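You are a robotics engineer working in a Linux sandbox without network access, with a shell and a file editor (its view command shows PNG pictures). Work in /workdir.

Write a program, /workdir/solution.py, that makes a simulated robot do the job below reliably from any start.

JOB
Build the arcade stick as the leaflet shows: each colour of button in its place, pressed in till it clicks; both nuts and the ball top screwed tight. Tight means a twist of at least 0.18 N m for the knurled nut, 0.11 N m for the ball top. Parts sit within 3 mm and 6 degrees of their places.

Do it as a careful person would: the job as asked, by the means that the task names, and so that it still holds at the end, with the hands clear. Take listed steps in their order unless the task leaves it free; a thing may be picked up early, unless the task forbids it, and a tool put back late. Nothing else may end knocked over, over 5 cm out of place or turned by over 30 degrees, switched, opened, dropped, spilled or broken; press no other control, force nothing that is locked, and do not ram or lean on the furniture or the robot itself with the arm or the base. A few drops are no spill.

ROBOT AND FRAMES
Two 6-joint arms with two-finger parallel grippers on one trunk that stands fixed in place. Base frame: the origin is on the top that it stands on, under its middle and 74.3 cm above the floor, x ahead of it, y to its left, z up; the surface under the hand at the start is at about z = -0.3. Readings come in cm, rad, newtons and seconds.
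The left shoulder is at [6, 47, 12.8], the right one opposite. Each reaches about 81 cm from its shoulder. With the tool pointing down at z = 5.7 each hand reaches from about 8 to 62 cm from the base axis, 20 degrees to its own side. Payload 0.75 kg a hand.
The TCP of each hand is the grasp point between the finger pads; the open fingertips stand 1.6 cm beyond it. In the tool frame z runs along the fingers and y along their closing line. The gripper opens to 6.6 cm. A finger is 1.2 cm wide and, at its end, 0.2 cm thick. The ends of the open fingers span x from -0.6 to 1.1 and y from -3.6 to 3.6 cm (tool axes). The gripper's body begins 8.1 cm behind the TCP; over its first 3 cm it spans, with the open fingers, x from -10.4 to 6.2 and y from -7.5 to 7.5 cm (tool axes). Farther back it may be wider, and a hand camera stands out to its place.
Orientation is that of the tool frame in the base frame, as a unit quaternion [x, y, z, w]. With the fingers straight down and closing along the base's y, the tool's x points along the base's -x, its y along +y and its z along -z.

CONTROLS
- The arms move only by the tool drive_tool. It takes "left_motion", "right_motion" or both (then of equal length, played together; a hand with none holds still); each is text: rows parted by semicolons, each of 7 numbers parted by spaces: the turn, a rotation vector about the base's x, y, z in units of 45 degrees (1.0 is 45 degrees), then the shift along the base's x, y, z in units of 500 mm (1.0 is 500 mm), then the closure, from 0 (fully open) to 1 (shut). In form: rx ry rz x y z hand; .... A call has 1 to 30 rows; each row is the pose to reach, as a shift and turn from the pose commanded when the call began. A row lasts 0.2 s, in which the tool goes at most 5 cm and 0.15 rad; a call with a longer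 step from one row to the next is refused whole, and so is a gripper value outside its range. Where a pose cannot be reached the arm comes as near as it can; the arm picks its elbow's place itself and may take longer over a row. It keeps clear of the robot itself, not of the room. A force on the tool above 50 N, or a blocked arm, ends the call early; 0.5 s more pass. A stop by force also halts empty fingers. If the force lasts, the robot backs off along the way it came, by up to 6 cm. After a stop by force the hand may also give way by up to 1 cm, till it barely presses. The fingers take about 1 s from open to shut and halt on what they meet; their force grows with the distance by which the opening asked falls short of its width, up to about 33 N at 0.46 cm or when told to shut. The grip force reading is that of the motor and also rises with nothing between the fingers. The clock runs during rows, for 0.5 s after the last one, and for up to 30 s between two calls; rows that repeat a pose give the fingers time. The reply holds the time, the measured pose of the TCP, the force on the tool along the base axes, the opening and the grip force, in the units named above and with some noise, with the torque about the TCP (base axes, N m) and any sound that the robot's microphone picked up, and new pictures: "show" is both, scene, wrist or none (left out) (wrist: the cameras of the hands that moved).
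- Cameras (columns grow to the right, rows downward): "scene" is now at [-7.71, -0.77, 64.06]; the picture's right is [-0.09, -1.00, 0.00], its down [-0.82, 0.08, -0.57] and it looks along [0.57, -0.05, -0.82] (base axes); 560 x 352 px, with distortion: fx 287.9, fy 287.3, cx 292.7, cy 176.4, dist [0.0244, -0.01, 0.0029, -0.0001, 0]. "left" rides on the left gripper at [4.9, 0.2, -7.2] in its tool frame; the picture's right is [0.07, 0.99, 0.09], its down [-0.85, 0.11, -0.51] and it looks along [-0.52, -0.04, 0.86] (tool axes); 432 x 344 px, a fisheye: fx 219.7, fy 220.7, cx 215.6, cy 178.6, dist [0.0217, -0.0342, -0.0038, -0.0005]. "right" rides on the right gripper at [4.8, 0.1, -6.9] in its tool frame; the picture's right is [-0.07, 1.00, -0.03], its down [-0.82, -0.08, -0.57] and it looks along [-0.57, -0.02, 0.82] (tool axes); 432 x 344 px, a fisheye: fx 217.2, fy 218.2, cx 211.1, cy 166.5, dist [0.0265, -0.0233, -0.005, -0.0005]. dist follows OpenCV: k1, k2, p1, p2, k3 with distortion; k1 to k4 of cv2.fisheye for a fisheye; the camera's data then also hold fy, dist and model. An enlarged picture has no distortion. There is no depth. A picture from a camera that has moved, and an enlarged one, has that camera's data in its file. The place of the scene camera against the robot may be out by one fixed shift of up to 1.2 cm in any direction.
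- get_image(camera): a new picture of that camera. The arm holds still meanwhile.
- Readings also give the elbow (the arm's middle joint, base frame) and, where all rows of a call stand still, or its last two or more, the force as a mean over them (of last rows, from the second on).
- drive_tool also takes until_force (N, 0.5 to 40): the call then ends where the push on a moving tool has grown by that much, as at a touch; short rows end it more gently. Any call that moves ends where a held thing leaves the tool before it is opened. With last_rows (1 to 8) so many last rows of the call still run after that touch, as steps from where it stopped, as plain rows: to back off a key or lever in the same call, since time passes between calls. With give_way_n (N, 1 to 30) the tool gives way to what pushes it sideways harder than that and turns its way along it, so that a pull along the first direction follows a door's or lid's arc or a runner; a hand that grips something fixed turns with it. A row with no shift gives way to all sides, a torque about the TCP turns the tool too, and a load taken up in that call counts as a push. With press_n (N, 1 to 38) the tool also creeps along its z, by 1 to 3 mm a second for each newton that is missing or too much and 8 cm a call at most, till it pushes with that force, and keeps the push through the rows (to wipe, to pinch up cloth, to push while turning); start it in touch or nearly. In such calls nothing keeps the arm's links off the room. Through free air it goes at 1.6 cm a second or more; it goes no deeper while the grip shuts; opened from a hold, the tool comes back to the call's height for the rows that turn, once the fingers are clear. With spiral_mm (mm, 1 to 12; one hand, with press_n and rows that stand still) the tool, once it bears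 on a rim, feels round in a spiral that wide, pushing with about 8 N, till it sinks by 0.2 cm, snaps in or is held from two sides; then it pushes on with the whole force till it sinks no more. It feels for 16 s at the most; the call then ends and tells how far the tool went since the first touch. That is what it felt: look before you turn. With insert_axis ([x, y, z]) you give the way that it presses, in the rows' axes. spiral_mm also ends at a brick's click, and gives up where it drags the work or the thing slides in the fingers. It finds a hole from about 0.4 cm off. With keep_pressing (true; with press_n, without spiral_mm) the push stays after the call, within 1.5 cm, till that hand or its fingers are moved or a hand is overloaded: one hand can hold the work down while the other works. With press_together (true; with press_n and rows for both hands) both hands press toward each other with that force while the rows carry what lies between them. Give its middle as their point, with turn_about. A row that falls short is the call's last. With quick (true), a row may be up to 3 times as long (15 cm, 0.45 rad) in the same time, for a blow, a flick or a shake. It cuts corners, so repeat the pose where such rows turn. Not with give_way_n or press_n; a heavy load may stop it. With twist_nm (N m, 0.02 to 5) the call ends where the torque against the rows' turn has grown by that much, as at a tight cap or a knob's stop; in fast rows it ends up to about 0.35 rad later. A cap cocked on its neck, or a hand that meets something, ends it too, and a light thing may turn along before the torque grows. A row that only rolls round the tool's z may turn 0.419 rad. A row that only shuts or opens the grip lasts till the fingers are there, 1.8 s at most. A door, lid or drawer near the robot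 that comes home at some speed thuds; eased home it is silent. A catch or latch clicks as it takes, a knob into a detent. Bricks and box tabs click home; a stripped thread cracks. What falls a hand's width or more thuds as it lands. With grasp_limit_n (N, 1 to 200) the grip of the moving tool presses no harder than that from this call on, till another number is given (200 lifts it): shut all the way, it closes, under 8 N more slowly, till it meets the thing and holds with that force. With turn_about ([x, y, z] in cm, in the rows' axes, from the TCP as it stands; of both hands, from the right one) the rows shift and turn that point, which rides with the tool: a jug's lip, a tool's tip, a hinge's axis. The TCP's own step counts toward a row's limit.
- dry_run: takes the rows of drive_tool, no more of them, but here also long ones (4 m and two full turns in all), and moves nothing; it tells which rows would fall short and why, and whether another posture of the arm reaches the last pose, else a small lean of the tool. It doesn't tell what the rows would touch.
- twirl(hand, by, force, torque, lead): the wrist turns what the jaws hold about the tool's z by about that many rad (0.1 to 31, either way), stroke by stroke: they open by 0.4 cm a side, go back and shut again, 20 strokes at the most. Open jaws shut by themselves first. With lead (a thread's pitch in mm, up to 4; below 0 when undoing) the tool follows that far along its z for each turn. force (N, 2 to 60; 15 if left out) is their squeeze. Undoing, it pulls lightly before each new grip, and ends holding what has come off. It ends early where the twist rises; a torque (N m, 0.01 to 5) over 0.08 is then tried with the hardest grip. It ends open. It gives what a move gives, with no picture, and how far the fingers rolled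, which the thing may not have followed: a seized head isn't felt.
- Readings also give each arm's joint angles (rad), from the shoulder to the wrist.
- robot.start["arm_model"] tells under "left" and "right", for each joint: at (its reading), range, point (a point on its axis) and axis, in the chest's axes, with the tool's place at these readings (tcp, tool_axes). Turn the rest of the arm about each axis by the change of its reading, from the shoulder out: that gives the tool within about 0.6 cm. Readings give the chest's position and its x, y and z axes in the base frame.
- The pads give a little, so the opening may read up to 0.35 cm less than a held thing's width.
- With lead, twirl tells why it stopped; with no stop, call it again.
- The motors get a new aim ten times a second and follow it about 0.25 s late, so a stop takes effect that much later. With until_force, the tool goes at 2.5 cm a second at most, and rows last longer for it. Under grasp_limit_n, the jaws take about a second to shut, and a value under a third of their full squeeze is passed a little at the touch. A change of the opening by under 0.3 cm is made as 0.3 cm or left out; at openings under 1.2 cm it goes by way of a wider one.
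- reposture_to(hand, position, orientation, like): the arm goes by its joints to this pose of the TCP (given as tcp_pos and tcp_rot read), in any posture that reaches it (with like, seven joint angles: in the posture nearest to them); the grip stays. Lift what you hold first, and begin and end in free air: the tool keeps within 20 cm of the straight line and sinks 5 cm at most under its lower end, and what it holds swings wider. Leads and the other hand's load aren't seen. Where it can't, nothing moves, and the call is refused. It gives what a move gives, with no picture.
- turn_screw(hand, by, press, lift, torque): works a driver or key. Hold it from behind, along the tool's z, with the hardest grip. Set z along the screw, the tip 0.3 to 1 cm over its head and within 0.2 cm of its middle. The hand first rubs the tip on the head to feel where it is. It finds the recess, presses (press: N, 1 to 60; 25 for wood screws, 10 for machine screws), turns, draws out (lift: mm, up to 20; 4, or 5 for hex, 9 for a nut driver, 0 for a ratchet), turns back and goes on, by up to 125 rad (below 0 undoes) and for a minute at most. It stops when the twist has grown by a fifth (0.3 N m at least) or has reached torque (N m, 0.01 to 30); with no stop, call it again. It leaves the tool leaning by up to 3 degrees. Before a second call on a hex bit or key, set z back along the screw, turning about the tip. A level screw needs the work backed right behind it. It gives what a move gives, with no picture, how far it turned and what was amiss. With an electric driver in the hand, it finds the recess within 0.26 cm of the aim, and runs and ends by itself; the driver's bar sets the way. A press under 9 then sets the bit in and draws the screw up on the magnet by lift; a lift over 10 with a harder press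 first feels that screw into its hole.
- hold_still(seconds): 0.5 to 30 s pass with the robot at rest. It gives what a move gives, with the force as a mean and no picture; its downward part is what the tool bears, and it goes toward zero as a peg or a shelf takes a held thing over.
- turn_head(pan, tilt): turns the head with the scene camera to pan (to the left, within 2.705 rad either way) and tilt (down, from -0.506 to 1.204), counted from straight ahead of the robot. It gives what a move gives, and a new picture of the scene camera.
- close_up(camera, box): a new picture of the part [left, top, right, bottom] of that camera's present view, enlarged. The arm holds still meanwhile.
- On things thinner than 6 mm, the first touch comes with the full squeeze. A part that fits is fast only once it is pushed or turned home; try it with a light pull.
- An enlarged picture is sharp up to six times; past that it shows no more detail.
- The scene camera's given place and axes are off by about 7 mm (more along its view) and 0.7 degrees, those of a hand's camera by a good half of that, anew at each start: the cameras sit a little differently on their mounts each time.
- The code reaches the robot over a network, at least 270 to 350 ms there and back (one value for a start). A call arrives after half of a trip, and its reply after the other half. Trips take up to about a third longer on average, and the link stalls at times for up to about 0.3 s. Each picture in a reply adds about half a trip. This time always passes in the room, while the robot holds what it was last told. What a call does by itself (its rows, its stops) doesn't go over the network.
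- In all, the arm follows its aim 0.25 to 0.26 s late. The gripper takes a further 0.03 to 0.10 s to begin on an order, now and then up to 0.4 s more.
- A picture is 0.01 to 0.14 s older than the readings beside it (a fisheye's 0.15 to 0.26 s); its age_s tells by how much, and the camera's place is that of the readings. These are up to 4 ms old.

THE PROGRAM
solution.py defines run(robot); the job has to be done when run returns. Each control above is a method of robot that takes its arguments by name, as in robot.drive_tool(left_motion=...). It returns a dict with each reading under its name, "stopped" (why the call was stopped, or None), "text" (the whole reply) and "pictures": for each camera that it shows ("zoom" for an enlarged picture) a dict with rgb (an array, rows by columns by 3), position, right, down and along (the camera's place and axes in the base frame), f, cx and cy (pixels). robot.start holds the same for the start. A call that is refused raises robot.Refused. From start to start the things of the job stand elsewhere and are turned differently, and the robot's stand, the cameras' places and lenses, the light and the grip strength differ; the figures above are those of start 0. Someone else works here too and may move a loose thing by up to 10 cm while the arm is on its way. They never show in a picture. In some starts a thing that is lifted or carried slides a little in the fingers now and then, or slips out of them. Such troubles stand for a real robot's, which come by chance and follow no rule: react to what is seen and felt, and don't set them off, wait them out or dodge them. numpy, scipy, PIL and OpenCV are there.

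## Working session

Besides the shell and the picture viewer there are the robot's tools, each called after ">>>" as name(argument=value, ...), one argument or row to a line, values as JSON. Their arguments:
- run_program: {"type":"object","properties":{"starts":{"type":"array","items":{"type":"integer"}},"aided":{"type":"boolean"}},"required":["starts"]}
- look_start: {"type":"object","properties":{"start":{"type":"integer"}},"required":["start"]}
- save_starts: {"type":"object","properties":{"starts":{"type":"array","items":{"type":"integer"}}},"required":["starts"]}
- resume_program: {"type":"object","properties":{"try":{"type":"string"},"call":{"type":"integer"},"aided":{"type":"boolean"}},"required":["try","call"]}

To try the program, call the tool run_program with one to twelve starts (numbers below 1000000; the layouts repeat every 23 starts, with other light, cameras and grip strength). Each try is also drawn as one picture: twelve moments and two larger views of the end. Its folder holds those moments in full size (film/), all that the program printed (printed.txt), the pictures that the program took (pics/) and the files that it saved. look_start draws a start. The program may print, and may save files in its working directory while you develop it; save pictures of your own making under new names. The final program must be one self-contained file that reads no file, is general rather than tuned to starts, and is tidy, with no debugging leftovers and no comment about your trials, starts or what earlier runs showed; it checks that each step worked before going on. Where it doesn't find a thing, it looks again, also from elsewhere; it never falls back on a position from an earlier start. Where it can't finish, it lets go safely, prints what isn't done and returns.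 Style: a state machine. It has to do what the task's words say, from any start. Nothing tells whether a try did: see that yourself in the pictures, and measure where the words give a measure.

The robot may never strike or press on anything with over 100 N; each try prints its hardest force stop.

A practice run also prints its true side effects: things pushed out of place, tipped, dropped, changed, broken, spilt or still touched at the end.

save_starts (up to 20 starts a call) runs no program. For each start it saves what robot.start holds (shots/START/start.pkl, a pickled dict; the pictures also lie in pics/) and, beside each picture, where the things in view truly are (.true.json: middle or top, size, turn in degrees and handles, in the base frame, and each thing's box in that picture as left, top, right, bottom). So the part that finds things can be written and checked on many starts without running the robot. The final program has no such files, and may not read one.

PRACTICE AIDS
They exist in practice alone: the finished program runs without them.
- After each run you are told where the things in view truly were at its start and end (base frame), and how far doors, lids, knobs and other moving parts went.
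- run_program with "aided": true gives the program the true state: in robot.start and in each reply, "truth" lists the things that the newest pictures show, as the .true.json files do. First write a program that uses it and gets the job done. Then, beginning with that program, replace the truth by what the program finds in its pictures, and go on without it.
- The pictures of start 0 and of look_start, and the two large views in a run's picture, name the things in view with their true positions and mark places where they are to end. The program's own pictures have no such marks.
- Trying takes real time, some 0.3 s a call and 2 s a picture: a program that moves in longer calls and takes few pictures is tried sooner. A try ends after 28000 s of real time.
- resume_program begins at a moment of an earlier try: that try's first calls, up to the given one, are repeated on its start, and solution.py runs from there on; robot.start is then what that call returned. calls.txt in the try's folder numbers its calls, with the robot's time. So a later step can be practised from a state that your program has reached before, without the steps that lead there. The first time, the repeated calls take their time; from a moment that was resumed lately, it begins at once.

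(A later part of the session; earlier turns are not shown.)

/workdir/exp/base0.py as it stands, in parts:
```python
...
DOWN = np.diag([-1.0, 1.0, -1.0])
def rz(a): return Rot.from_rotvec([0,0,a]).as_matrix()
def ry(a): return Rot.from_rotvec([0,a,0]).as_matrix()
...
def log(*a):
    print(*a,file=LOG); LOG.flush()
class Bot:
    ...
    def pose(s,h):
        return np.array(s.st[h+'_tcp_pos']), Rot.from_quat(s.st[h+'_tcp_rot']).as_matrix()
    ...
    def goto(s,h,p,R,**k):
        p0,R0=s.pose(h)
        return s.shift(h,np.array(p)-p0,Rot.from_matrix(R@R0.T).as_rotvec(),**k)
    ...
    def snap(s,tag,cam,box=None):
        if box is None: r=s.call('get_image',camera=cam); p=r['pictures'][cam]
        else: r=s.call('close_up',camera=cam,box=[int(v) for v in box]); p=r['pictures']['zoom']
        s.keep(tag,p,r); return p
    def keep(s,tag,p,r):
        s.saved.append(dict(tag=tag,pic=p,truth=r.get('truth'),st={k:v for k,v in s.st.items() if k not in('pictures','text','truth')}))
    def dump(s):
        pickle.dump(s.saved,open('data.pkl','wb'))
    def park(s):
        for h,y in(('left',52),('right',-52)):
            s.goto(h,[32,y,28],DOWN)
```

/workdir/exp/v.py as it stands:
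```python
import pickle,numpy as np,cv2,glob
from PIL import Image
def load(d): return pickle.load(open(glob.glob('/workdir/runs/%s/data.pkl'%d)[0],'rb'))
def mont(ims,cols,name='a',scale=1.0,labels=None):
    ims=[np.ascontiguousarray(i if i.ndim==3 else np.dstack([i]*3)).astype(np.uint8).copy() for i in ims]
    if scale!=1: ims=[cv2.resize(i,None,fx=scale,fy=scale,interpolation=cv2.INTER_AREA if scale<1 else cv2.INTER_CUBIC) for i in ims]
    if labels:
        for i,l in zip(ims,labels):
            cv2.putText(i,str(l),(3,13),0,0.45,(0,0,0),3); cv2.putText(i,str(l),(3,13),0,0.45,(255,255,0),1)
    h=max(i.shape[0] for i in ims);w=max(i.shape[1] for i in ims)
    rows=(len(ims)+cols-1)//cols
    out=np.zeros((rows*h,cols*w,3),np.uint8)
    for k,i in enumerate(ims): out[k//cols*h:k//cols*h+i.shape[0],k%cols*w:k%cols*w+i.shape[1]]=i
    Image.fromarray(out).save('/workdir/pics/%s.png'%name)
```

```bash
cd /workdir; cat runs/005_*/log.txt; cd exp; python3 -c "
from v import *
D=load('005_start1')
mont([d['pic']['rgb'] for d in D[:12]],4)
mont([d['pic']['rgb'] for d in D[12:]],4,'b')
print({k:v for k,v in D[1]['pic'].items() if k!='rgb'})
print({k:v for k,v in D[0]['pic'].items() if k!='rgb'})
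"
```

```text
left [22.9 10.3 16. ] 0 [ 0.01  0.57 -0.42] [0.   0.   0.44] None [-4.3, 8.5, -2.4] 2.9
left [22.9 10.3  5. ] 0 [ 0.13 -0.46  0.99] [-0.38 -0.17 -0.13] None [1.5, -1.6, 3.0] 4.4
left [22.9 10.3  5. ] 1 [-0.08 -0.06 -0.13] [-0.38 -0.17 -0.13] None [1.9, -2.0, 3.8] 5.5
left [22.9 10.3 16. ] 0 [ 0.    0.05 -1.84] [ 2.05  0.86 -0.13] None [-1.7, 0.2, -5.4] 8.0
left [31.   9.6 16. ] 0 [-0.13  0.08  1.36] [-1.36 -0.83 -0.22] None [-8.6, 9.9, -4.6] 9.5
left [31.   9.6  7. ] 0 [ 0.03 -0.11  0.46] [-0.36 -0.2   0.19] None [0.9, -2.7, 4.2] 11.0
left [31.   9.6  7. ] 1 [ 0.   -0.04 -0.09] [-0.1   0.05  0.19] None [0.4, -1.3, 3.3] 12.1
left [31.   9.6 16. ] 0 [-0.26  0.4  -1.96] [1.98 1.28 0.13] None [-1.1, 1.3, -6.7] 14.7
left [36.3 18.1 16. ] 0 [ 0.27 -0.5   0.44] [-0.13 -0.32 -0.4 ] None [9.2, -9.7, 3.4] 16.1
left [36.3 18.1  7. ] 0 [-0.14  0.11  1.89] [-1.28 -1.34  0.11] None [1.5, -1.9, 4.6] 17.6
left [36.3 18.1  7. ] 1 [-0.07  0.03 -0.16] [-0.04 -0.11  0.11] None [-0.1, -1.2, 2.8] 18.7
left [36.3 18.1 16. ] 0 [ 0.14  0.01 -1.83] [1.47 1.51 0.21] None [-1.1, -0.1, -6.1] 21.2
left [29.7 27.2 16. ] 0 [ 0.05 -0.17  1.3 ] [-0.74 -0.71 -0.51] None [6.1, -5.8, 3.2] 22.7
left [29.7 27.2  4. ] 0 [-0.16 -0.27  0.75] [-0.57 -0.89  0.36] None [1.8, -0.5, 4.2] 24.4
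left [29.7 27.2  4. ] 1 [-0.13 -0.06 -0.05] [-0.33 -0.25 -0.26] None [1.4, -1.9, 3.7] 25.5
left [29.7 27.2 16. ] 0 [ 0.02  0.4  -1.32] [ 1.31  1.6  -0.11] None [-0.6, 0.4, -6.6] 28.2
left [13.5  9.2 16. ] 0 [0.25 0.42 0.58] [-1.22 -0.04  0.8 ] None [-2.5, 8.4, -4.6] 30.5
left [13.5  9.2 12. ] 0 [-0.05 -0.26  0.7 ] [-0.63 -0.22 -0.19] None [0.8, -2.1, 5.1] 31.7
left [13.5  9.2 12. ] 1 [-0.09 -0.03 -0.07] [ 0.1  -0.23 -0.35] None [0.5, -1.5, 4.7] 32.8
left [13.5  9.2 16. ] 0 [-0.04  0.17 -1.84] [ 2.33  0.31 -0.35] None [-0.6, -0.2, -6.7] 35.1
left [13.2  3.6 16. ] 0 [0.18 0.44 1.04] [-1.69 -0.22  0.4 ] None [-1.4, 10.7, -3.4] 36.4
left [13.2  3.6 13. ] 0 [ 0.16 -0.66  0.65] [-0.59  0.2   0.24] None [1.2, -2.9, 4.6] 37.7
left [13.2  3.6 13. ] 1 [-0.1   0.07 -0.79] [ 0.88  0.15 -0.25] None [1.8, -6.9, 3.0] 38.8
left [13.2  3.6 16. ] 0 [-0.07  0.02 -1.43] [ 1.53  0.21 -0.25] None [1.1, 2.3, -4.9] 40.9
left [32 52 28] 0 [ 0.04 -0.26  1.85] [ 0.11 -2.18 -0.11] None [-6.6, -2.4, -7.6] 44.7
right [ 25.3 -54.4  16. ] 0 [0.12 0.   0.36] [0.22 0.54 0.47] None [7.8, -3.3, 3.3] 46.6
right [ 25.3 -54.4   6. ] 0 [-0.37 -0.11  0.46] [-0.36 -1.33 -0.34] None [1.5, 0.9, 4.9] 48.1
right [ 25.3 -54.4   6. ] 1 [-0.44  0.15 -0.47] [ 0.18  0.32 -0.23] None [-4.9, 1.6, 1.2] 49.1
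right [ 25.3 -54.4  16. ] 0 [ 0.11 -0.06 -0.9 ] [ 0.5   1.42 -0.11] None [1.0, -0.9, -6.5] 51.6
right [ 24.6 -36.4  16. ] 0 [-0.09 -0.42  0.54] [ 0.57 -0.8  -0.24] None [-6.3, -3.7, -3.6] 53.9
right [ 24.6 -36.4   6. ] 0 [0.76 0.6  0.58] [ 0.37 -0.97  0.45] None [-0.1, -0.7, 3.4] 55.6
right [ 24.6 -36.4   6. ] 1 [-0.02  0.07 -0.14] [-0.2   0.3  -0.02] None [2.9, 2.9, 3.4] 56.6
right [ 24.6 -36.4  16. ] 0 [-0.29 -0.42 -0.95] [-0.71  1.35 -0.02] None [0.2, 1.9, -6.3] 59.2
right [ 33 -20  16] 0 [-0.09 -0.02  0.57] [ 0.67 -0.72 -0.18] None [-8.6, -7.7, -3.8] 61.0
right [ 33 -20  16] 1 [0.01 0.17 0.09] [ 0.19 -0.17  0.28] None [-6.6, -8.0, -3.2] 62.1
right [ 33 -20  16] 2 [0.07 0.12 0.04] [0.11 0.04 0.28] None [-5.1, -3.8, -1.4] 63.2
right [ 33 -20  16] 3 [0.09 0.1  0.04] [ 0.04 -0.11  0.03] None [0.0, 0.3, 2.7] 64.2
right [ 33 -20  11] 0 [ 0.03 -0.03  0.36] [ 0.    0.   -0.08] None [1.0, 2.1, 3.8] 66.0
right [ 33 -20  11] 1 [ 0.   -0.07 -0.07] [ 0.04 -0.11 -0.23] None [2.6, 1.0, 4.6] 67.1
right [ 33 -20  11] 2 [ 0.   -0.07 -0.09] [ 0.04 -0.11 -0.23] None [0.7, 1.2, 3.6] 68.1
right [ 33 -20  11] 3 [ 0.03 -0.09 -0.21] [-0.04  0.11  0.03] None [-2.9, -3.9, -0.4] 69.2
right [ 33 -10  14] 0 [-0.11 -0.4  -0.22] [-0.46  0.41 -0.14] None [-8.3, -10.0, -3.6] 71.2
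right [ 33 -10  14] 1 [ 0.07  0.   -0.07] [-0.05  0.1   0.22] None [-7.9, -11.5, -3.1] 72.3
right [ 33 -10  14] 2 [ 0.04  0.05 -0.03] [0.   0.   0.27] None [-6.2, -8.4, -1.5] 73.3
right [ 33 -10  14] 3 [-0.07  0.15 -0.01] [ 0.    0.   -0.14] None [-2.0, -3.9, 0.6] 74.4
right [33 -3 12] 0 [ 0.11 -0.15 -0.01] [-0.14 -0.21 -0.31] None [-9.4, -14.6, -3.6] 76.2
right [33 -3 12] 1 [ 0.17  0.11 -0.03] [ 0.06 -0.1   0.1 ] None [-8.7, -15.5, -4.2] 77.3
right [33 -3 12] 2 [ 0.12  0.15 -0.04] [ 0.06 -0.1   0.1 ] None [3.9, 6.5, 4.5] 78.4
right [33 -3 12] 3 [-0.13  0.03 -0.54] [-0.32  0.34  0.2 ] None [2.0, 3.0, 1.6] 79.5
small steps
0 0.1 [-0.15  0.04 -0.54] [-0.38  0.44  0.2 ] [2.0, 1.9, -0.3] [1.021, 0.6, 0.0, 1.061, 0.003, 1.489, -0.003]
0 0.1 [-0.17  0.   -0.54] [-0.38  0.44  0.2 ] [-5.5, -8.6, -3.0] [1.021, 0.6, 0.0, 1.061, 0.003, 1.491, -0.003]
0 0.1 [-0.1   0.01 -0.4 ] [-0.38  0.44  0.1 ] [-9.3, -12.9, -3.5] [1.021, 0.6, 0.0, 1.056, 0.003, 1.494, -0.003]
0 0.1 [-0.05  0.06 -0.32] [-0.22  0.4   0.1 ] [-8.7, -13.9, -4.2] [1.021, 0.6, 0.0, 1.054, 0.003, 1.494, -0.003]
0 0.1 [ 0.06  0.05 -0.12] [-0.01  0.26  0.1 ] [-9.8, -14.3, -4.9] [1.019, 0.6, 0.0, 1.047, 0.003, 1.497, -0.005]
0 -0.1 [ 0.06  0.05 -0.11] [-0.01  0.26  0.1 ] [-6.3, -10.0, -1.7] [1.019, 0.6, 0.0, 1.047, 0.003, 1.497, -0.005]
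0 -0.1 [ 0.06  0.05 -0.11] [-0.01  0.26  0.1 ] [-4.1, -6.9, -2.1] [1.019, 0.6, 0.0, 1.047, 0.003, 1.497, -0.005]
0 -0.1 [ 0.06  0.05 -0.11] [-0.01  0.26  0.1 ] [-2.1, -4.3, -0.2] [1.019, 0.6, 0.0, 1.047, 0.003, 1.497, -0.005]
0 -0.1 [ 0.01  0.11 -0.13] [-0.01  0.26  0.2 ] [-0.6, -0.8, 1.2] [1.019, 0.6, 0.0, 1.047, 0.003, 1.497, -0.005]
0 -0.1 [-0.04  0.12 -0.15] [-0.17  0.3   0.2 ] [5.8, 7.2, 3.6] [1.021, 0.6, 0.0, 1.047, 0.003, 1.497, -0.003]
1 0.1 [-0.14  0.16 -0.15] [-0.17  0.3   0.2 ] [-0.3, -0.4, 2.1] [1.023, 0.6, 0.0, 1.047, 0.003, 1.497, -0.002]
1 0.1 [-0.25  0.23 -0.15] [-0.17  0.3   0.2 ] [-5.0, -8.1, -2.0] [1.026, 0.6, 0.0, 1.047, 0.003, 1.497, 0.0]
1 0.1 [-0.25  0.28 -0.04] [-0.01  0.26  0.2 ] [-8.8, -15.2, -4.9] [1.026, 0.602, 0.0, 1.044, 0.003, 1.499, 0.002]
1 0.1 [-0.25  0.28 -0.04] [-0.01  0.26  0.2 ] [-8.6, -16.3, -3.5] [1.026, 0.602, 0.0, 1.044, 0.003, 1.499, 0.002]
1 0.1 [-0.24  0.37 -0.07] [-0.01  0.26  0.2 ] [-9.4, -15.7, -4.7] [1.026, 0.606, 0.0, 1.038, 0.003, 1.503, 0.002]
1 -0.1 [-0.24  0.38 -0.07] [-0.01  0.26  0.2 ] [-1.8, -4.1, -0.4] [1.026, 0.606, 0.0, 1.038, 0.003, 1.503, 0.002]
1 -0.1 [-0.24  0.38 -0.07] [-0.01  0.26  0.2 ] [-1.7, -4.5, 0.3] [1.026, 0.606, 0.0, 1.038, 0.003, 1.503, 0.002]
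1 -0.1 [-0.24  0.38 -0.07] [-0.01  0.26  0.2 ] [3.3, 6.0, 3.5] [1.026, 0.606, 0.0, 1.037, 0.003, 1.503, 0.002]
1 -0.1 [-0.36  0.21 -0.48] [-0.38  0.44  0.2 ] [5.5, 9.0, 3.1] [1.026, 0.606, 0.0, 1.052, 0.003, 1.496, 0.002]
1 -0.1 [-0.41  0.1  -0.73] [-0.59  0.59  0.2 ] [5.3, 10.5, 3.8] [1.026, 0.606, 0.0, 1.059, 0.003, 1.492, 0.002]
2 0.1 [-0.4   0.09 -0.74] [-0.65  0.69  0.1 ] [2.2, 5.6, 1.7] [1.026, 0.606, 0.0, 1.059, 0.003, 1.492, 0.002]
2 0.1 [-0.45  0.06 -0.72] [-0.8   0.73  0.1 ] [-4.7, -8.1, -4.3] [1.026, 0.606, 0.0, 1.059, 0.003, 1.496, 0.002]
2 0.1 [-0.43  0.04 -0.65] [-0.8   0.73  0.1 ] [-5.3, -10.4, -4.7] [1.026, 0.606, 0.0, 1.058, 0.003, 1.499, 0.002]
2 0.1 [-0.41  0.05 -0.57] [-0.86  0.83  0.1 ] [-5.8, -9.3, -3.8] [1.026, 0.606, 0.0, 1.054, 0.003, 1.503, 0.002]
2 0.1 [-0.44  0.03 -0.45] [-0.86  0.83  0.1 ] [-6.0, -9.6, -4.6] [1.026, 0.606, 0.0, 1.052, 0.003, 1.506, 0.002]
2 -0.1 [-0.44  0.03 -0.45] [-0.86  0.83  0.1 ] [-3.3, -4.6, -3.9] [1.026, 0.606, 0.0, 1.052, 0.003, 1.506, 0.002]
2 -0.1 [-0.44  0.03 -0.45] [-0.86  0.83  0.1 ] [-1.6, -0.7, -1.3] [1.026, 0.606, 0.0, 1.051, 0.003, 1.506, 0.002]
2 -0.1 [-0.37  0.13 -0.48] [-0.65  0.69  0.1 ] [6.0, 11.2, 3.6] [1.026, 0.606, 0.0, 1.051, 0.003, 1.501, 0.002]
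2 -0.1 [-0.37  0.05 -0.6 ] [-0.8   0.73  0.1 ] [6.9, 10.1, 3.3] [1.026, 0.606, 0.0, 1.056, 0.003, 1.499, 0.002]
2 -0.1 [-0.38  0.06 -0.76] [-0.8   0.73  0.1 ] [5.0, 9.7, 3.0] [1.026, 0.606, 0.0, 1.061, 0.003, 1.494, 0.002]
time_s: 114.1
left_tcp_pos: [32.05, 51.9, 29.96]
left_tcp_rot: [-0.001, 1.0, 0.001, 0.019]
left_ft_force: [-4.8, -1.2, -6.2]
left_mean force: [-5.44, -2.16, -6.3]
left_moment: [0.11, -0.2, 0.06]
left_gripper_width: 6.59
left_grip_force: 0.0
left_joint angles: [-0.19, -0.309, 0.0, 1.653, 0.005, 1.759, -0.187]
left_elbow: [2.61, 46.29, 43.19]
right_tcp_pos: [32.64, -2.89, 11.13]
right_tcp_rot: [-0.489, 0.872, -0.002, -0.008]
right_ft_force: [6.6, 12.2, 3.0]
right_mean force: [5.82, 9.65, 2.78]
right_moment: [-0.29, 0.07, -0.02]
right_gripper_width: 3.3
right_grip_force: 0.3
right_joint angles: [1.026, 0.606, 0.0, 1.065, 0.003, 1.487, 0.002]
right_elbow: [17.4, -28.2, 34.1]
right joints allow a turn about the tool's z of: [2.967, -2.967]
chest position: [-0.0, 0.01, 12.78]
chest axes: [[1.0, 0.0, 0.0], [0.0, 1.0, 0.0], [0.0, 0.0, 1.0]]
head pan, tilt: [-0.225, 1.162]
time_s: 116.1
left_tcp_pos: [32.05, 51.9, 29.96]
left_tcp_rot: [-0.001, 1.0, 0.001, 0.019]
left_ft_force: [-5.4, -1.9, -6.4]
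left_mean force: [-5.55, -2.14, -6.27]
left_moment: [0.1, -0.18, 0.07]
left_gripper_width: 6.59
left_grip_force: 0.1
left_joint angles: [-0.19, -0.309, 0.0, 1.653, 0.005, 1.759, -0.187]
left_elbow: [2.61, 46.29, 43.19]
right_tcp_pos: [32.64, -2.89, 11.13]
right_tcp_rot: [-0.489, 0.872, -0.002, -0.008]
right_ft_force: [2.4, 3.8, 0.5]
right_mean force: [3.34, 5.22, 0.58]
right_moment: [0.24, -0.14, -0.03]
right_gripper_width: 0.0
right_grip_force: 25.9
right_joint angles: [1.026, 0.606, 0.0, 1.065, 0.003, 1.487, 0.002]
right_elbow: [17.4, -28.2, 34.1]
right joints allow a turn about the tool's z of: [2.967, -2.967]
chest position: [-0.0, 0.01, 12.78]
chest axes: [[1.0, 0.0, 0.0], [0.0, 1.0, 0.0], [0.0, 0.0, 1.0]]
head pan, tilt: [-0.225, 1.162]
{'stopped': None, 'text': 'right hand would fall short: row 1 (row 1: the arm is stretched; short by 22.3 cm and 0.0 rad; no clear posture reaches the last pose from here)', 'right hand would fall short': 'row 1 (row 1: the arm is stretched; short by 22.3 cm and 0.0 rad; no clear posture reaches the last pose from here)', 'truth': [{'name': 'arcade stick case', 'centre': [31.3, -13.5, 3.0], 'size': [34.2, 20.3, 7.5], 'yaw': -98.0, 'tilt': 0, 'foot_top_z': [-0.7, 6.8]}, {'name': 'joystick unit', 'centre': [13.2, 3.6, 3.7], 'size': [5.4, 5.4, 8.9], 'yaw': -176.0, 'tilt': 0, 'foot_top_z': [-0.7, 8.2]}, {'name': 'square gate', 'centre': [22.9, 10.3, -0.3], 'size': [5.3, 5.3, 0.9], 'yaw': 6.0, 'tilt': 0, 'foot_top_z': [-0.7, 0.1]}, {'name': 'mounting plate', 'centre': [36.3, 18.1, 1.3], 'size': [6.2, 14.3, 0.5], 'yaw': -85.0, 'tilt': 0, 'foot_top_z': [1.0, 1.5]}, {'name': 'dust washer', 'centre': [31.0, 9.6, 0.9], 'size': [4.1, 3.9, 0.3], 'yaw': -98.0, 'tilt': 0, 'foot_top_z': [0.8, 1.1]}, {'name': 'shaft sleeve', 'centre': [13.5, 9.2, 0.9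], 'size': [1.6, 1.5, 3.2], 'yaw': 171.0, 'tilt': 0, 'foot_top_z': [-0.7, 2.5]}, {'name': 'knurled nut', 'centre': [19.5, 31.9, 0.0], 'size': [2.7, 2.5, 1.5], 'yaw': -145.0, 'tilt': 0, 'foot_top_z': [-0.7, 0.8]}, {'name': 'knurled nut', 'centre': [29.7, 27.2, 0.0], 'size': [2.7, 2.5, 1.5], 'yaw': 168.0, 'tilt': 0, 'foot_top_z': [-0.7, 0.8]}, {'name': 'ball top', 'centre': [25.3, -54.4, 1.0], 'size': [3.7, 3.5, 3.5], 'yaw': 136.0, 'tilt': 0, 'foot_top_z': [-0.7, 2.8]}, {'name': 'large arcade button', 'centre': [14.0, -23.3, 0.9], 'size': [3.6, 3.6, 3.2], 'yaw': -19.0, 'tilt': 0, 'foot_top_z': [-0.7, 2.5]}, {'name': 'large arcade button', 'centre': [24.6, -36.4, 0.9], 'size': [3.6, 3.6, 3.2], 'yaw': -28.0, 'tilt': 0, 'foot_top_z': [-0.7, 2.5]}, {'name': 'large arcade button', 'centre': [45.2, -43.0, 0.9], 'size': [3.6, 3.6, 3.2], 'yaw': -130.0, 'tilt': 0, 'foot_top_z': [-0.7, 2.5]}, {'name': 'large arcade button', 'centre': [13.3, -36.6, 0.9], 'size': [3.6, 3.6, 3.2], 'yaw': 176.0, 'tilt': 0, 'foot_top_z': [-0.7, 2.5]}, {'name': 'large arcade button', 'centre': [43.5, -29.3, 0.9], 'size': [3.6, 3.6, 3.2], 'yaw': 13.0, 'tilt': 0, 'foot_top_z': [-0.7, 2.5]}, {'name': 'large arcade button', 'centre': [20.9, -46.6, 0.9], 'size': [3.6, 3.6, 3.2], 'yaw': 137.0, 'tilt': 0, 'foot_top_z': [-0.7, 2.5]}, {'name': 'large arcade button', 'centre': [34.8, -49.5, 0.9], 'size': [3.6, 3.6, 3.2], 'yaw': -76.0, 'tilt': 0, 'foot_top_z': [-0.7, 2.5]}], 'pictures': {}}
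102.73979377746582
{'position': array([20.68, 15.3 , 11.77]), 'right': array([ 0.8293,  0.5582, -0.0243]), 'down': array([ 0.484 , -0.6959,  0.5307]), 'along': array([ 0.2793, -0.4519, -0.8472]), 'f': 507.4, 'cx': 241.1, 'cy': 315.3, 'age_s': 0.188}
{'position': array([20.68, 15.3 , 11.78]), 'right': array([ 0.8293,  0.5582, -0.0243]), 'down': array([ 0.484 , -0.6959,  0.5307]), 'along': array([ 0.2793, -0.4519, -0.8472]), 'f': 240.4, 'cx': 225.5, 'cy': 172.0, 'fy': 241.5, 'dist': array([ 0.0195, -0.0341, -0.0043, -0.0007]), 'model': 'fisheye', 'age_s': 0.199}
```

View /workdir/pics/a.png

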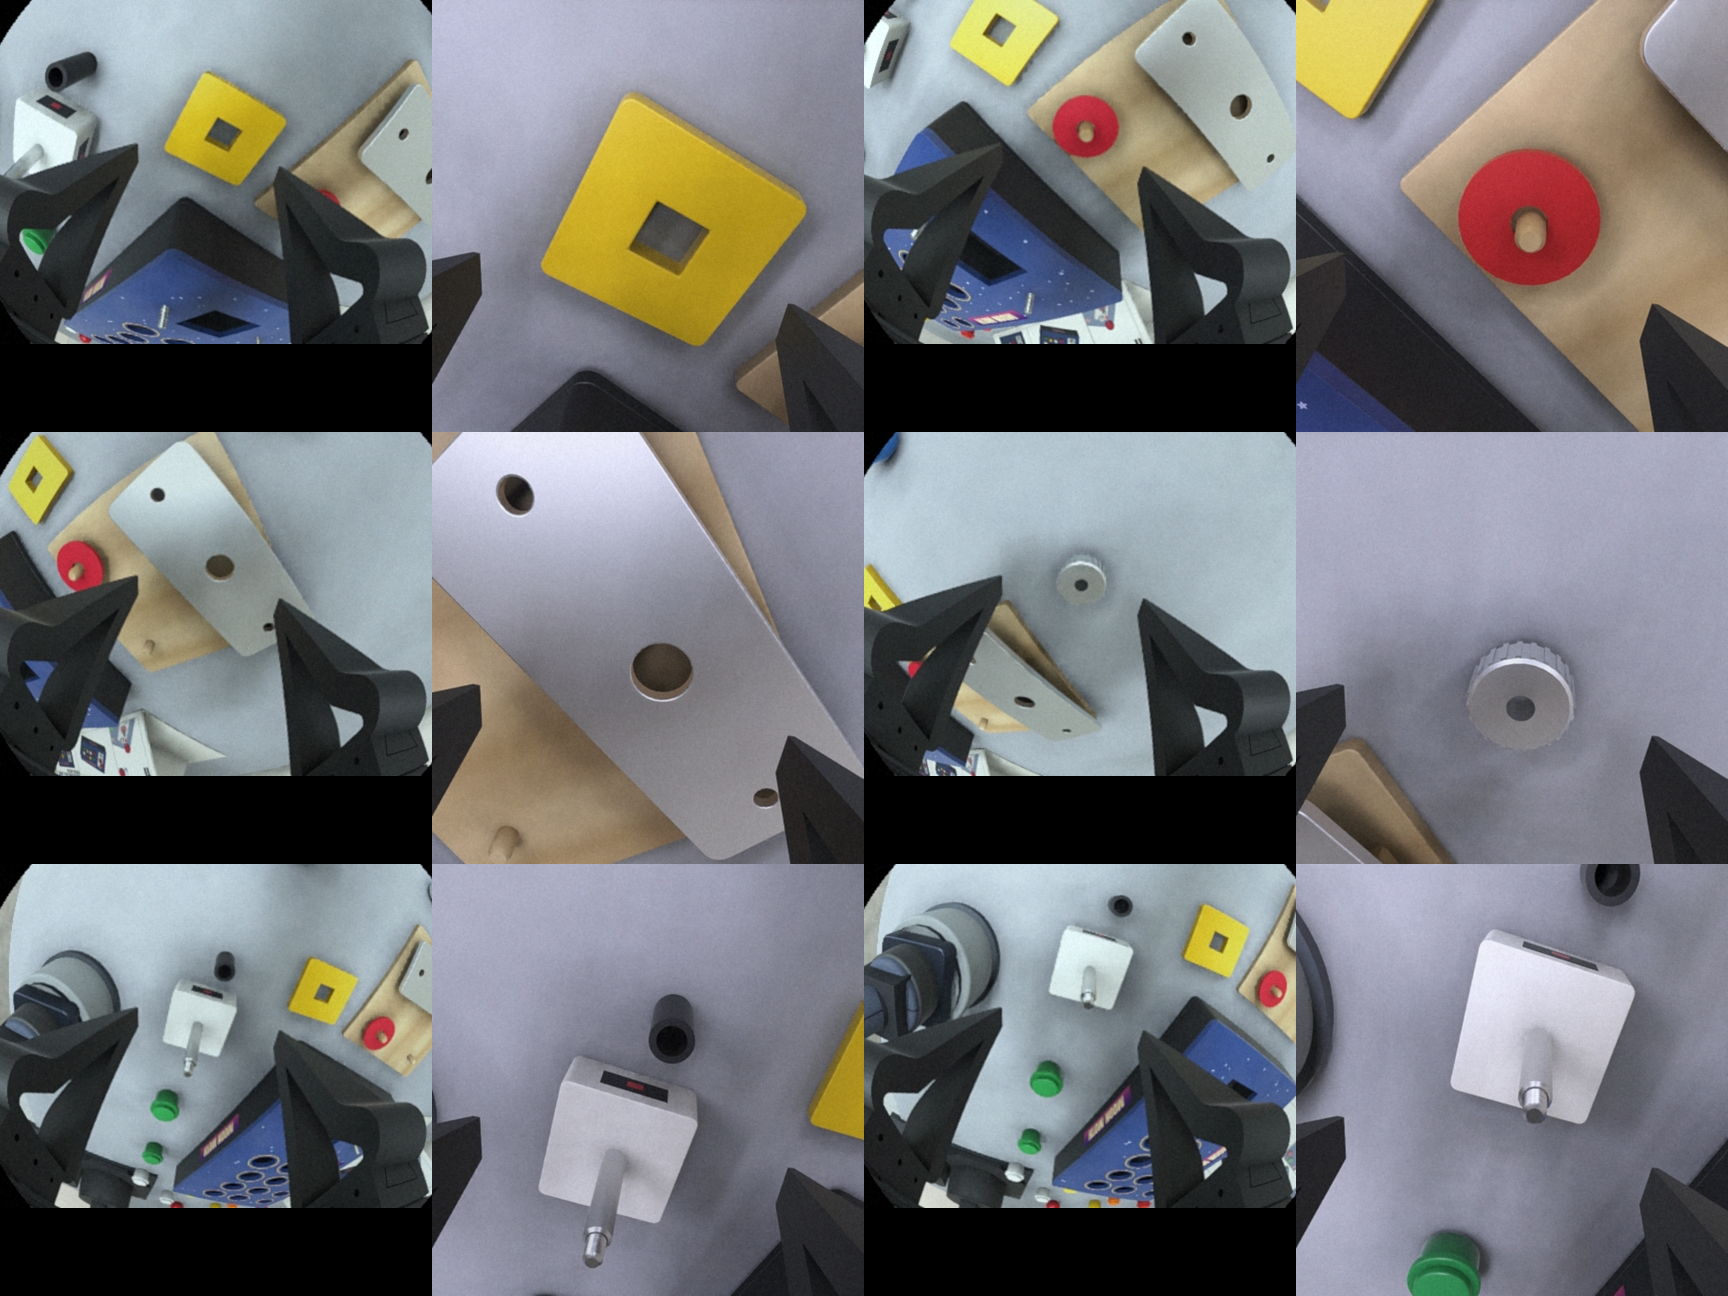

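View /workdir/pics/b.png

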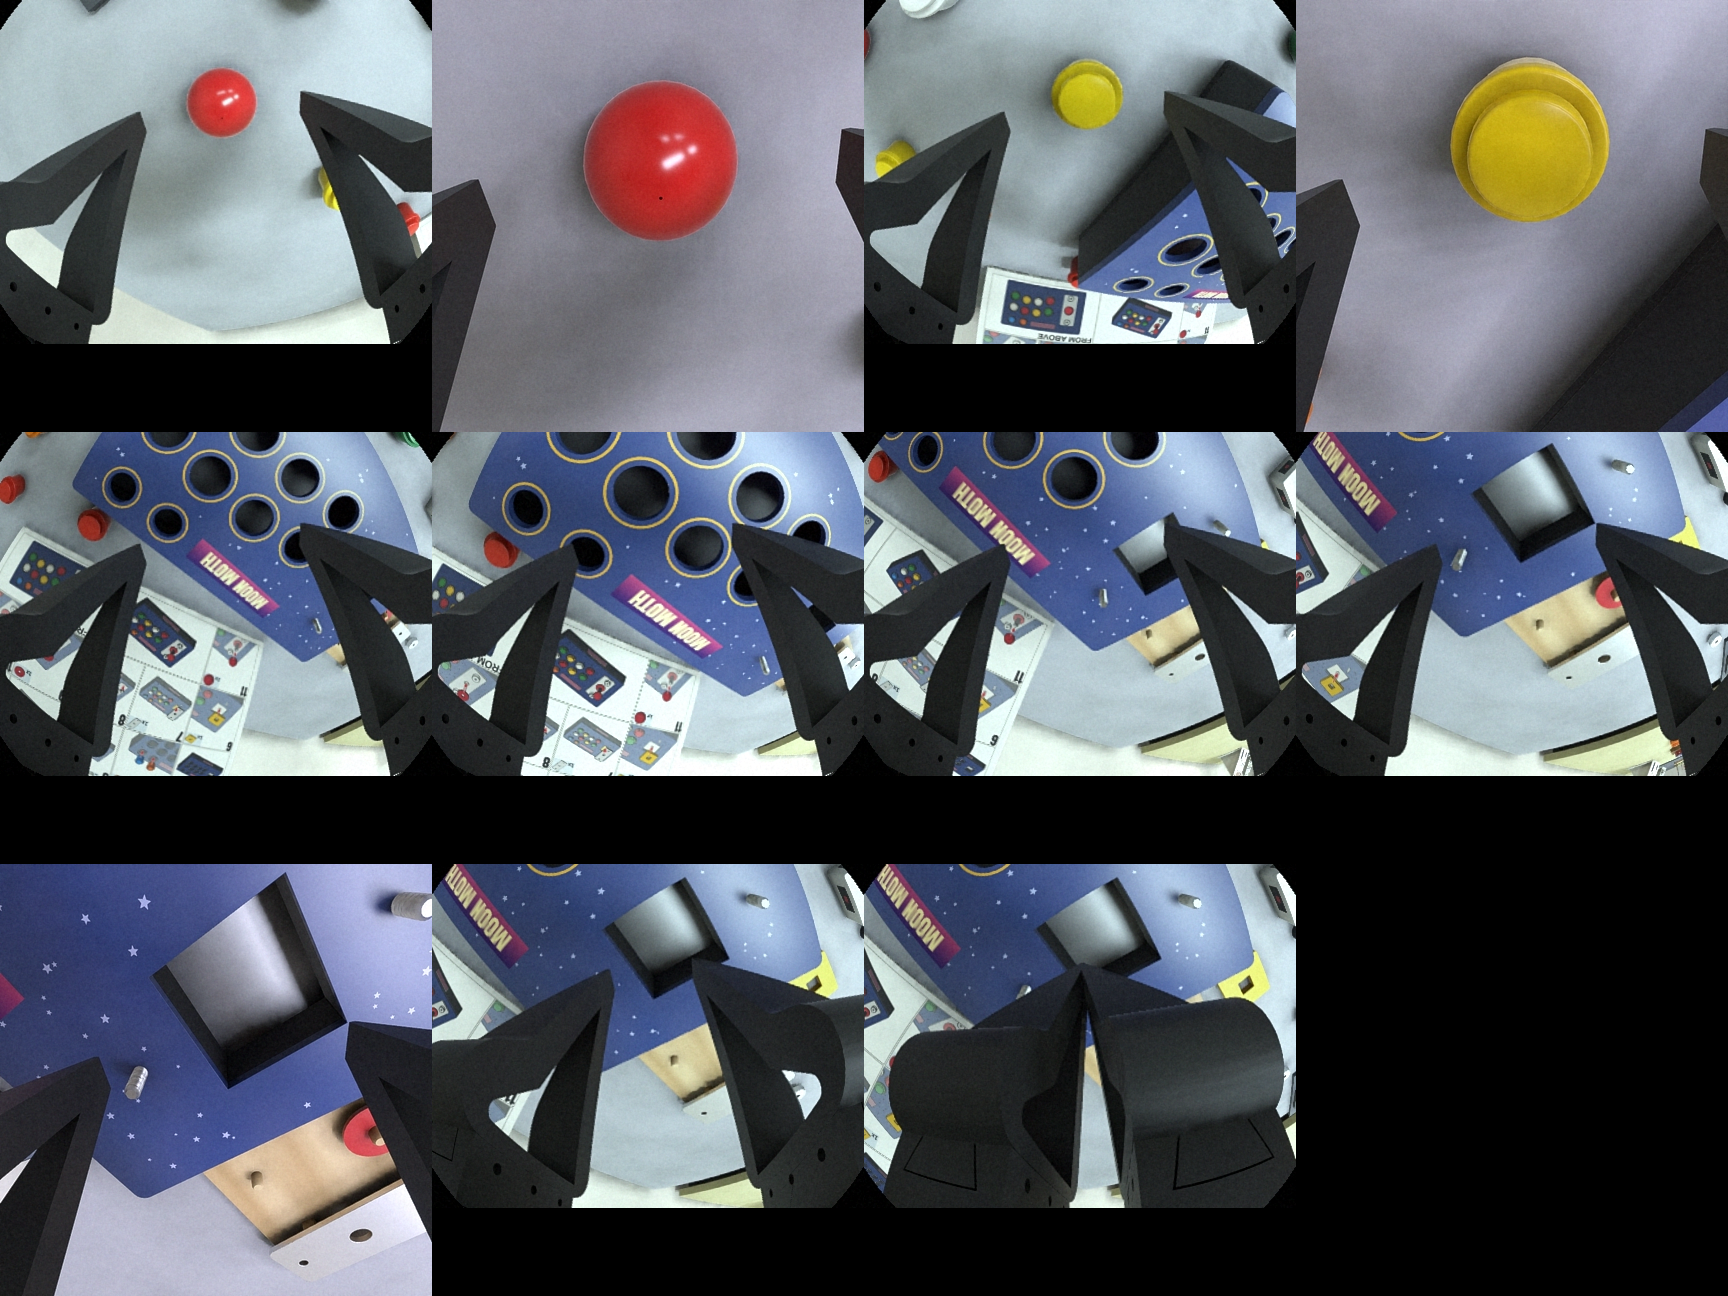

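```bash
cd /workdir/exp
cat > g1.py <<'EOF'
from v import *
def proj(p,X):
    d=X-p['position']; x=d@p['right'];y=d@p['down'];z=d@p['along']
    return p['f']*x/z+p['cx'],p['f']*y/z+p['cy']
outs=[]
for run in ('004_start10','004_start0'):
    D=load(run); c=D[0]['truth'][0]; s=c['size'][0]/32; a=np.radians(c['yaw'])
    u,v=np.meshgrid(np.arange(-17,17,0.025),np.arange(10.5,-10.5,-0.025))
    X=np.stack([c['centre'][0]+s*(u*np.cos(a)-v*np.sin(a)),c['centre'][1]+s*(u*np.sin(a)+v*np.cos(a)),0*u+c['foot_top_z'][1]],-1)
    acc=np.zeros(u.shape+(3,));n=np.zeros(u.shape)
    for d in D[1:]:
        x,y=proj(d['pic'],X); m=(x>1)&(y>1)&(x<558)&(y<348)
        acc+=cv2.remap(d['pic']['rgb'],x.astype('f4'),y.astype('f4'),cv2.INTER_CUBIC)*m[...,None]; n+=m
    outs.append(acc/np.maximum(n,1)[...,None])
    im=outs[-1]; sc=im[...,0]-im[...,2]
    m=(sc>10).astype('u1'); k,lab,st,ce=cv2.connectedComponentsWithStats(m)
    for i in range(1,k):
        if st[i,4]>800:
            P=np.stack([u[lab==i],v[lab==i]],1); A=np.c_[2*P,np.ones(len(P))]; q=np.linalg.lstsq(A,(P**2).sum(1),rcond=None)[0]; r=np.hypot(*(P-q[:2]).T)
            print(run,q[:2].round(2),r.mean().round(3),(r.std()*12**.5).round(3))
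mont(outs,1,scale=0.75)
EOF
python3 g1.py
```

```text
004_start10 [-5.45  9.82] 0.647 1.079
004_start10 [11.98  9.96] 0.423 0.549
004_start10 [8.96 9.71] 0.445 0.588
004_start10 [-14.9    9.47] 0.546 0.613
004_start10 [11.58  4.74] 1.54 0.263
004_start10 [7.05 4.67] 1.54 0.263
004_start10 [-0.67  3.31] 2.661 3.711
004_start10 [ 7.09 -0.12] 1.833 0.26
004_start10 [ 2.58 -0.18] 1.832 0.259
004_start10 [11.63 -0.83] 1.837 0.26
004_start10 [-1.92 -1.42] 1.83 0.254
004_start10 [ 7.14 -4.71] 1.835 0.253
004_start10 [ 2.62 -4.78] 1.832 0.256
004_start10 [11.67 -5.43] 1.838 0.255
004_start10 [-1.88 -6.01] 1.831 0.248
004_start0 [-0.61 -2.13] 15.173 8.051
004_start0 [9.66 5.54] 1.557 0.286
004_start0 [14.21  5.54] 1.559 0.278
004_start0 [1.88 4.6 ] 2.644 4.18
004_start0 [-8.22  3.28] 0.474 0.826
004_start0 [5.1  0.69] 1.851 0.299
004_start0 [9.64 0.68] 1.853 0.284
004_start0 [14.18 -0.12] 1.856 0.278
004_start0 [ 0.57 -0.49] 1.847 0.303
004_start0 [ 5.08 -3.97] 1.851 0.294
004_start0 [ 9.61 -3.98] 1.854 0.286
004_start0 [14.15 -4.79] 1.856 0.276
004_start0 [ 0.55 -5.15] 1.848 0.3
004_start0 [-8.28 -7.18] 0.459 0.798
```

View /workdir/pics/a.png

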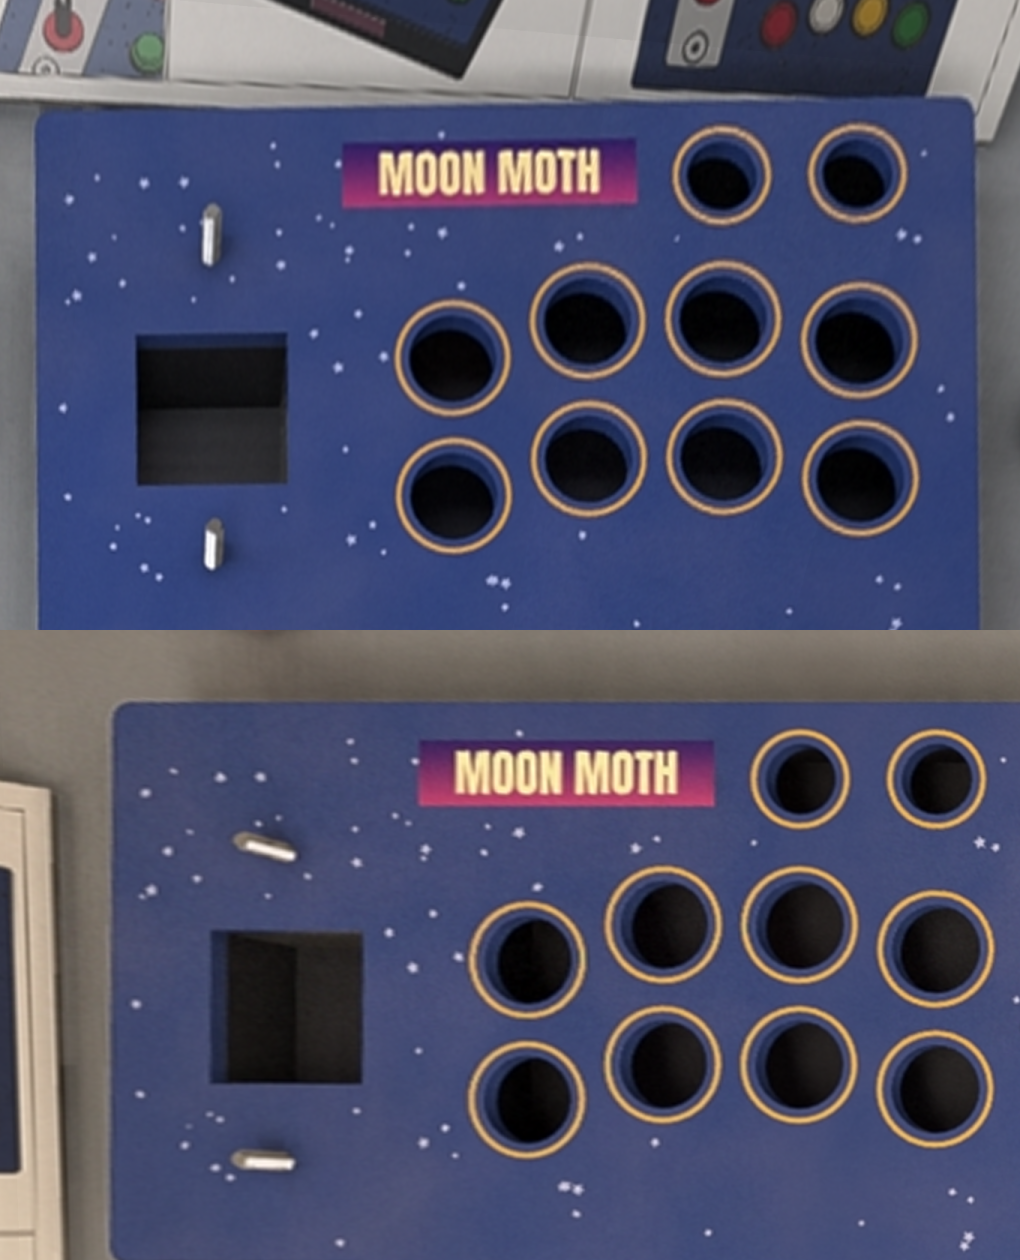

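```bash
cd /workdir; cat > exp/e3.py <<'EOF'
def run(robot):
    b=Bot(robot); t=time.time(); log(time.strftime('%X'))
    T=robot.start['truth']; c=np.array(T[0]['centre']); a=np.radians(T[0]['yaw']); s=T[0]['size'][0]/32
    rng=np.random.default_rng(1)
    b.park()
    for h,ys in(('right',-47),('left',47)):
        b.snap('fing'+h,h); b.snap('fingz'+h,h,[96,40,336,280])
        n=0
        while n<22:
            r=rng.uniform(22,55); az=rng.uniform(-0.2,1.3)*(1 if h=='right' else -1); z=rng.uniform(14,26)
            p=np.array([6+r*math.cos(az),ys+r*math.sin(az),z])
            if p[0]>42 or np.hypot(p[0],p[1])<22 or np.hypot(r,z+7.2)>59: continue
            tgt=c+rz(a)@[5,0,0]; d=tgt-p
            if np.hypot(d[0],d[1])>32: continue
            yaw=math.atan2(d[1],d[0])+rng.uniform(-.3,.3)
            roll=(yaw-az+math.pi)%(2*math.pi)-math.pi
            if abs(roll)>2.0: continue
            tilt=np.clip(math.atan2(np.hypot(d[0],d[1])+5,z)-0.5,-0.3,0.45)*rng.uniform(0,1)
            R=rz(yaw)@ry(-tilt)@DOWN
            p0,R0=b.pose(h)
            if np.linalg.norm(Rot.from_matrix(R@R0.T).as_rotvec())>2: b.goto(h,p0,rz(az)@DOWN)
            r=b.goto(h,p,R,show='wrist',hold=1); b.keep(h,r['pictures'][h],r); n+=1
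            if r['stopped']: log(r['stopped'])
        p0,R0=b.pose(h); b.goto(h,p0,rz(az)@DOWN)
        for u,v in((9,0),(2,0),(-9,0)):
            p=c+rz(a)@[u*s,v*s,0]; p[2]=20
            az=math.atan2(p[1]-ys,p[0]-6); r=min(np.hypot(p[1]-ys,p[0]-6)+4,53)
            p=np.array([6+r*math.cos(az),ys+r*math.sin(az),20])
            b.goto(h,p,rz(az)@DOWN,hold=1); b.snap(h,h); b.snap(h+'z',h,[96,0,336,240])
        b.goto(h,[32,ys*1.1,28],DOWN)
    b.dump(); log(time.time()-t, time.strftime('%X'))
EOF
cat exp/base0.py exp/e3.py > solution.py
```

```text
(no output)
```

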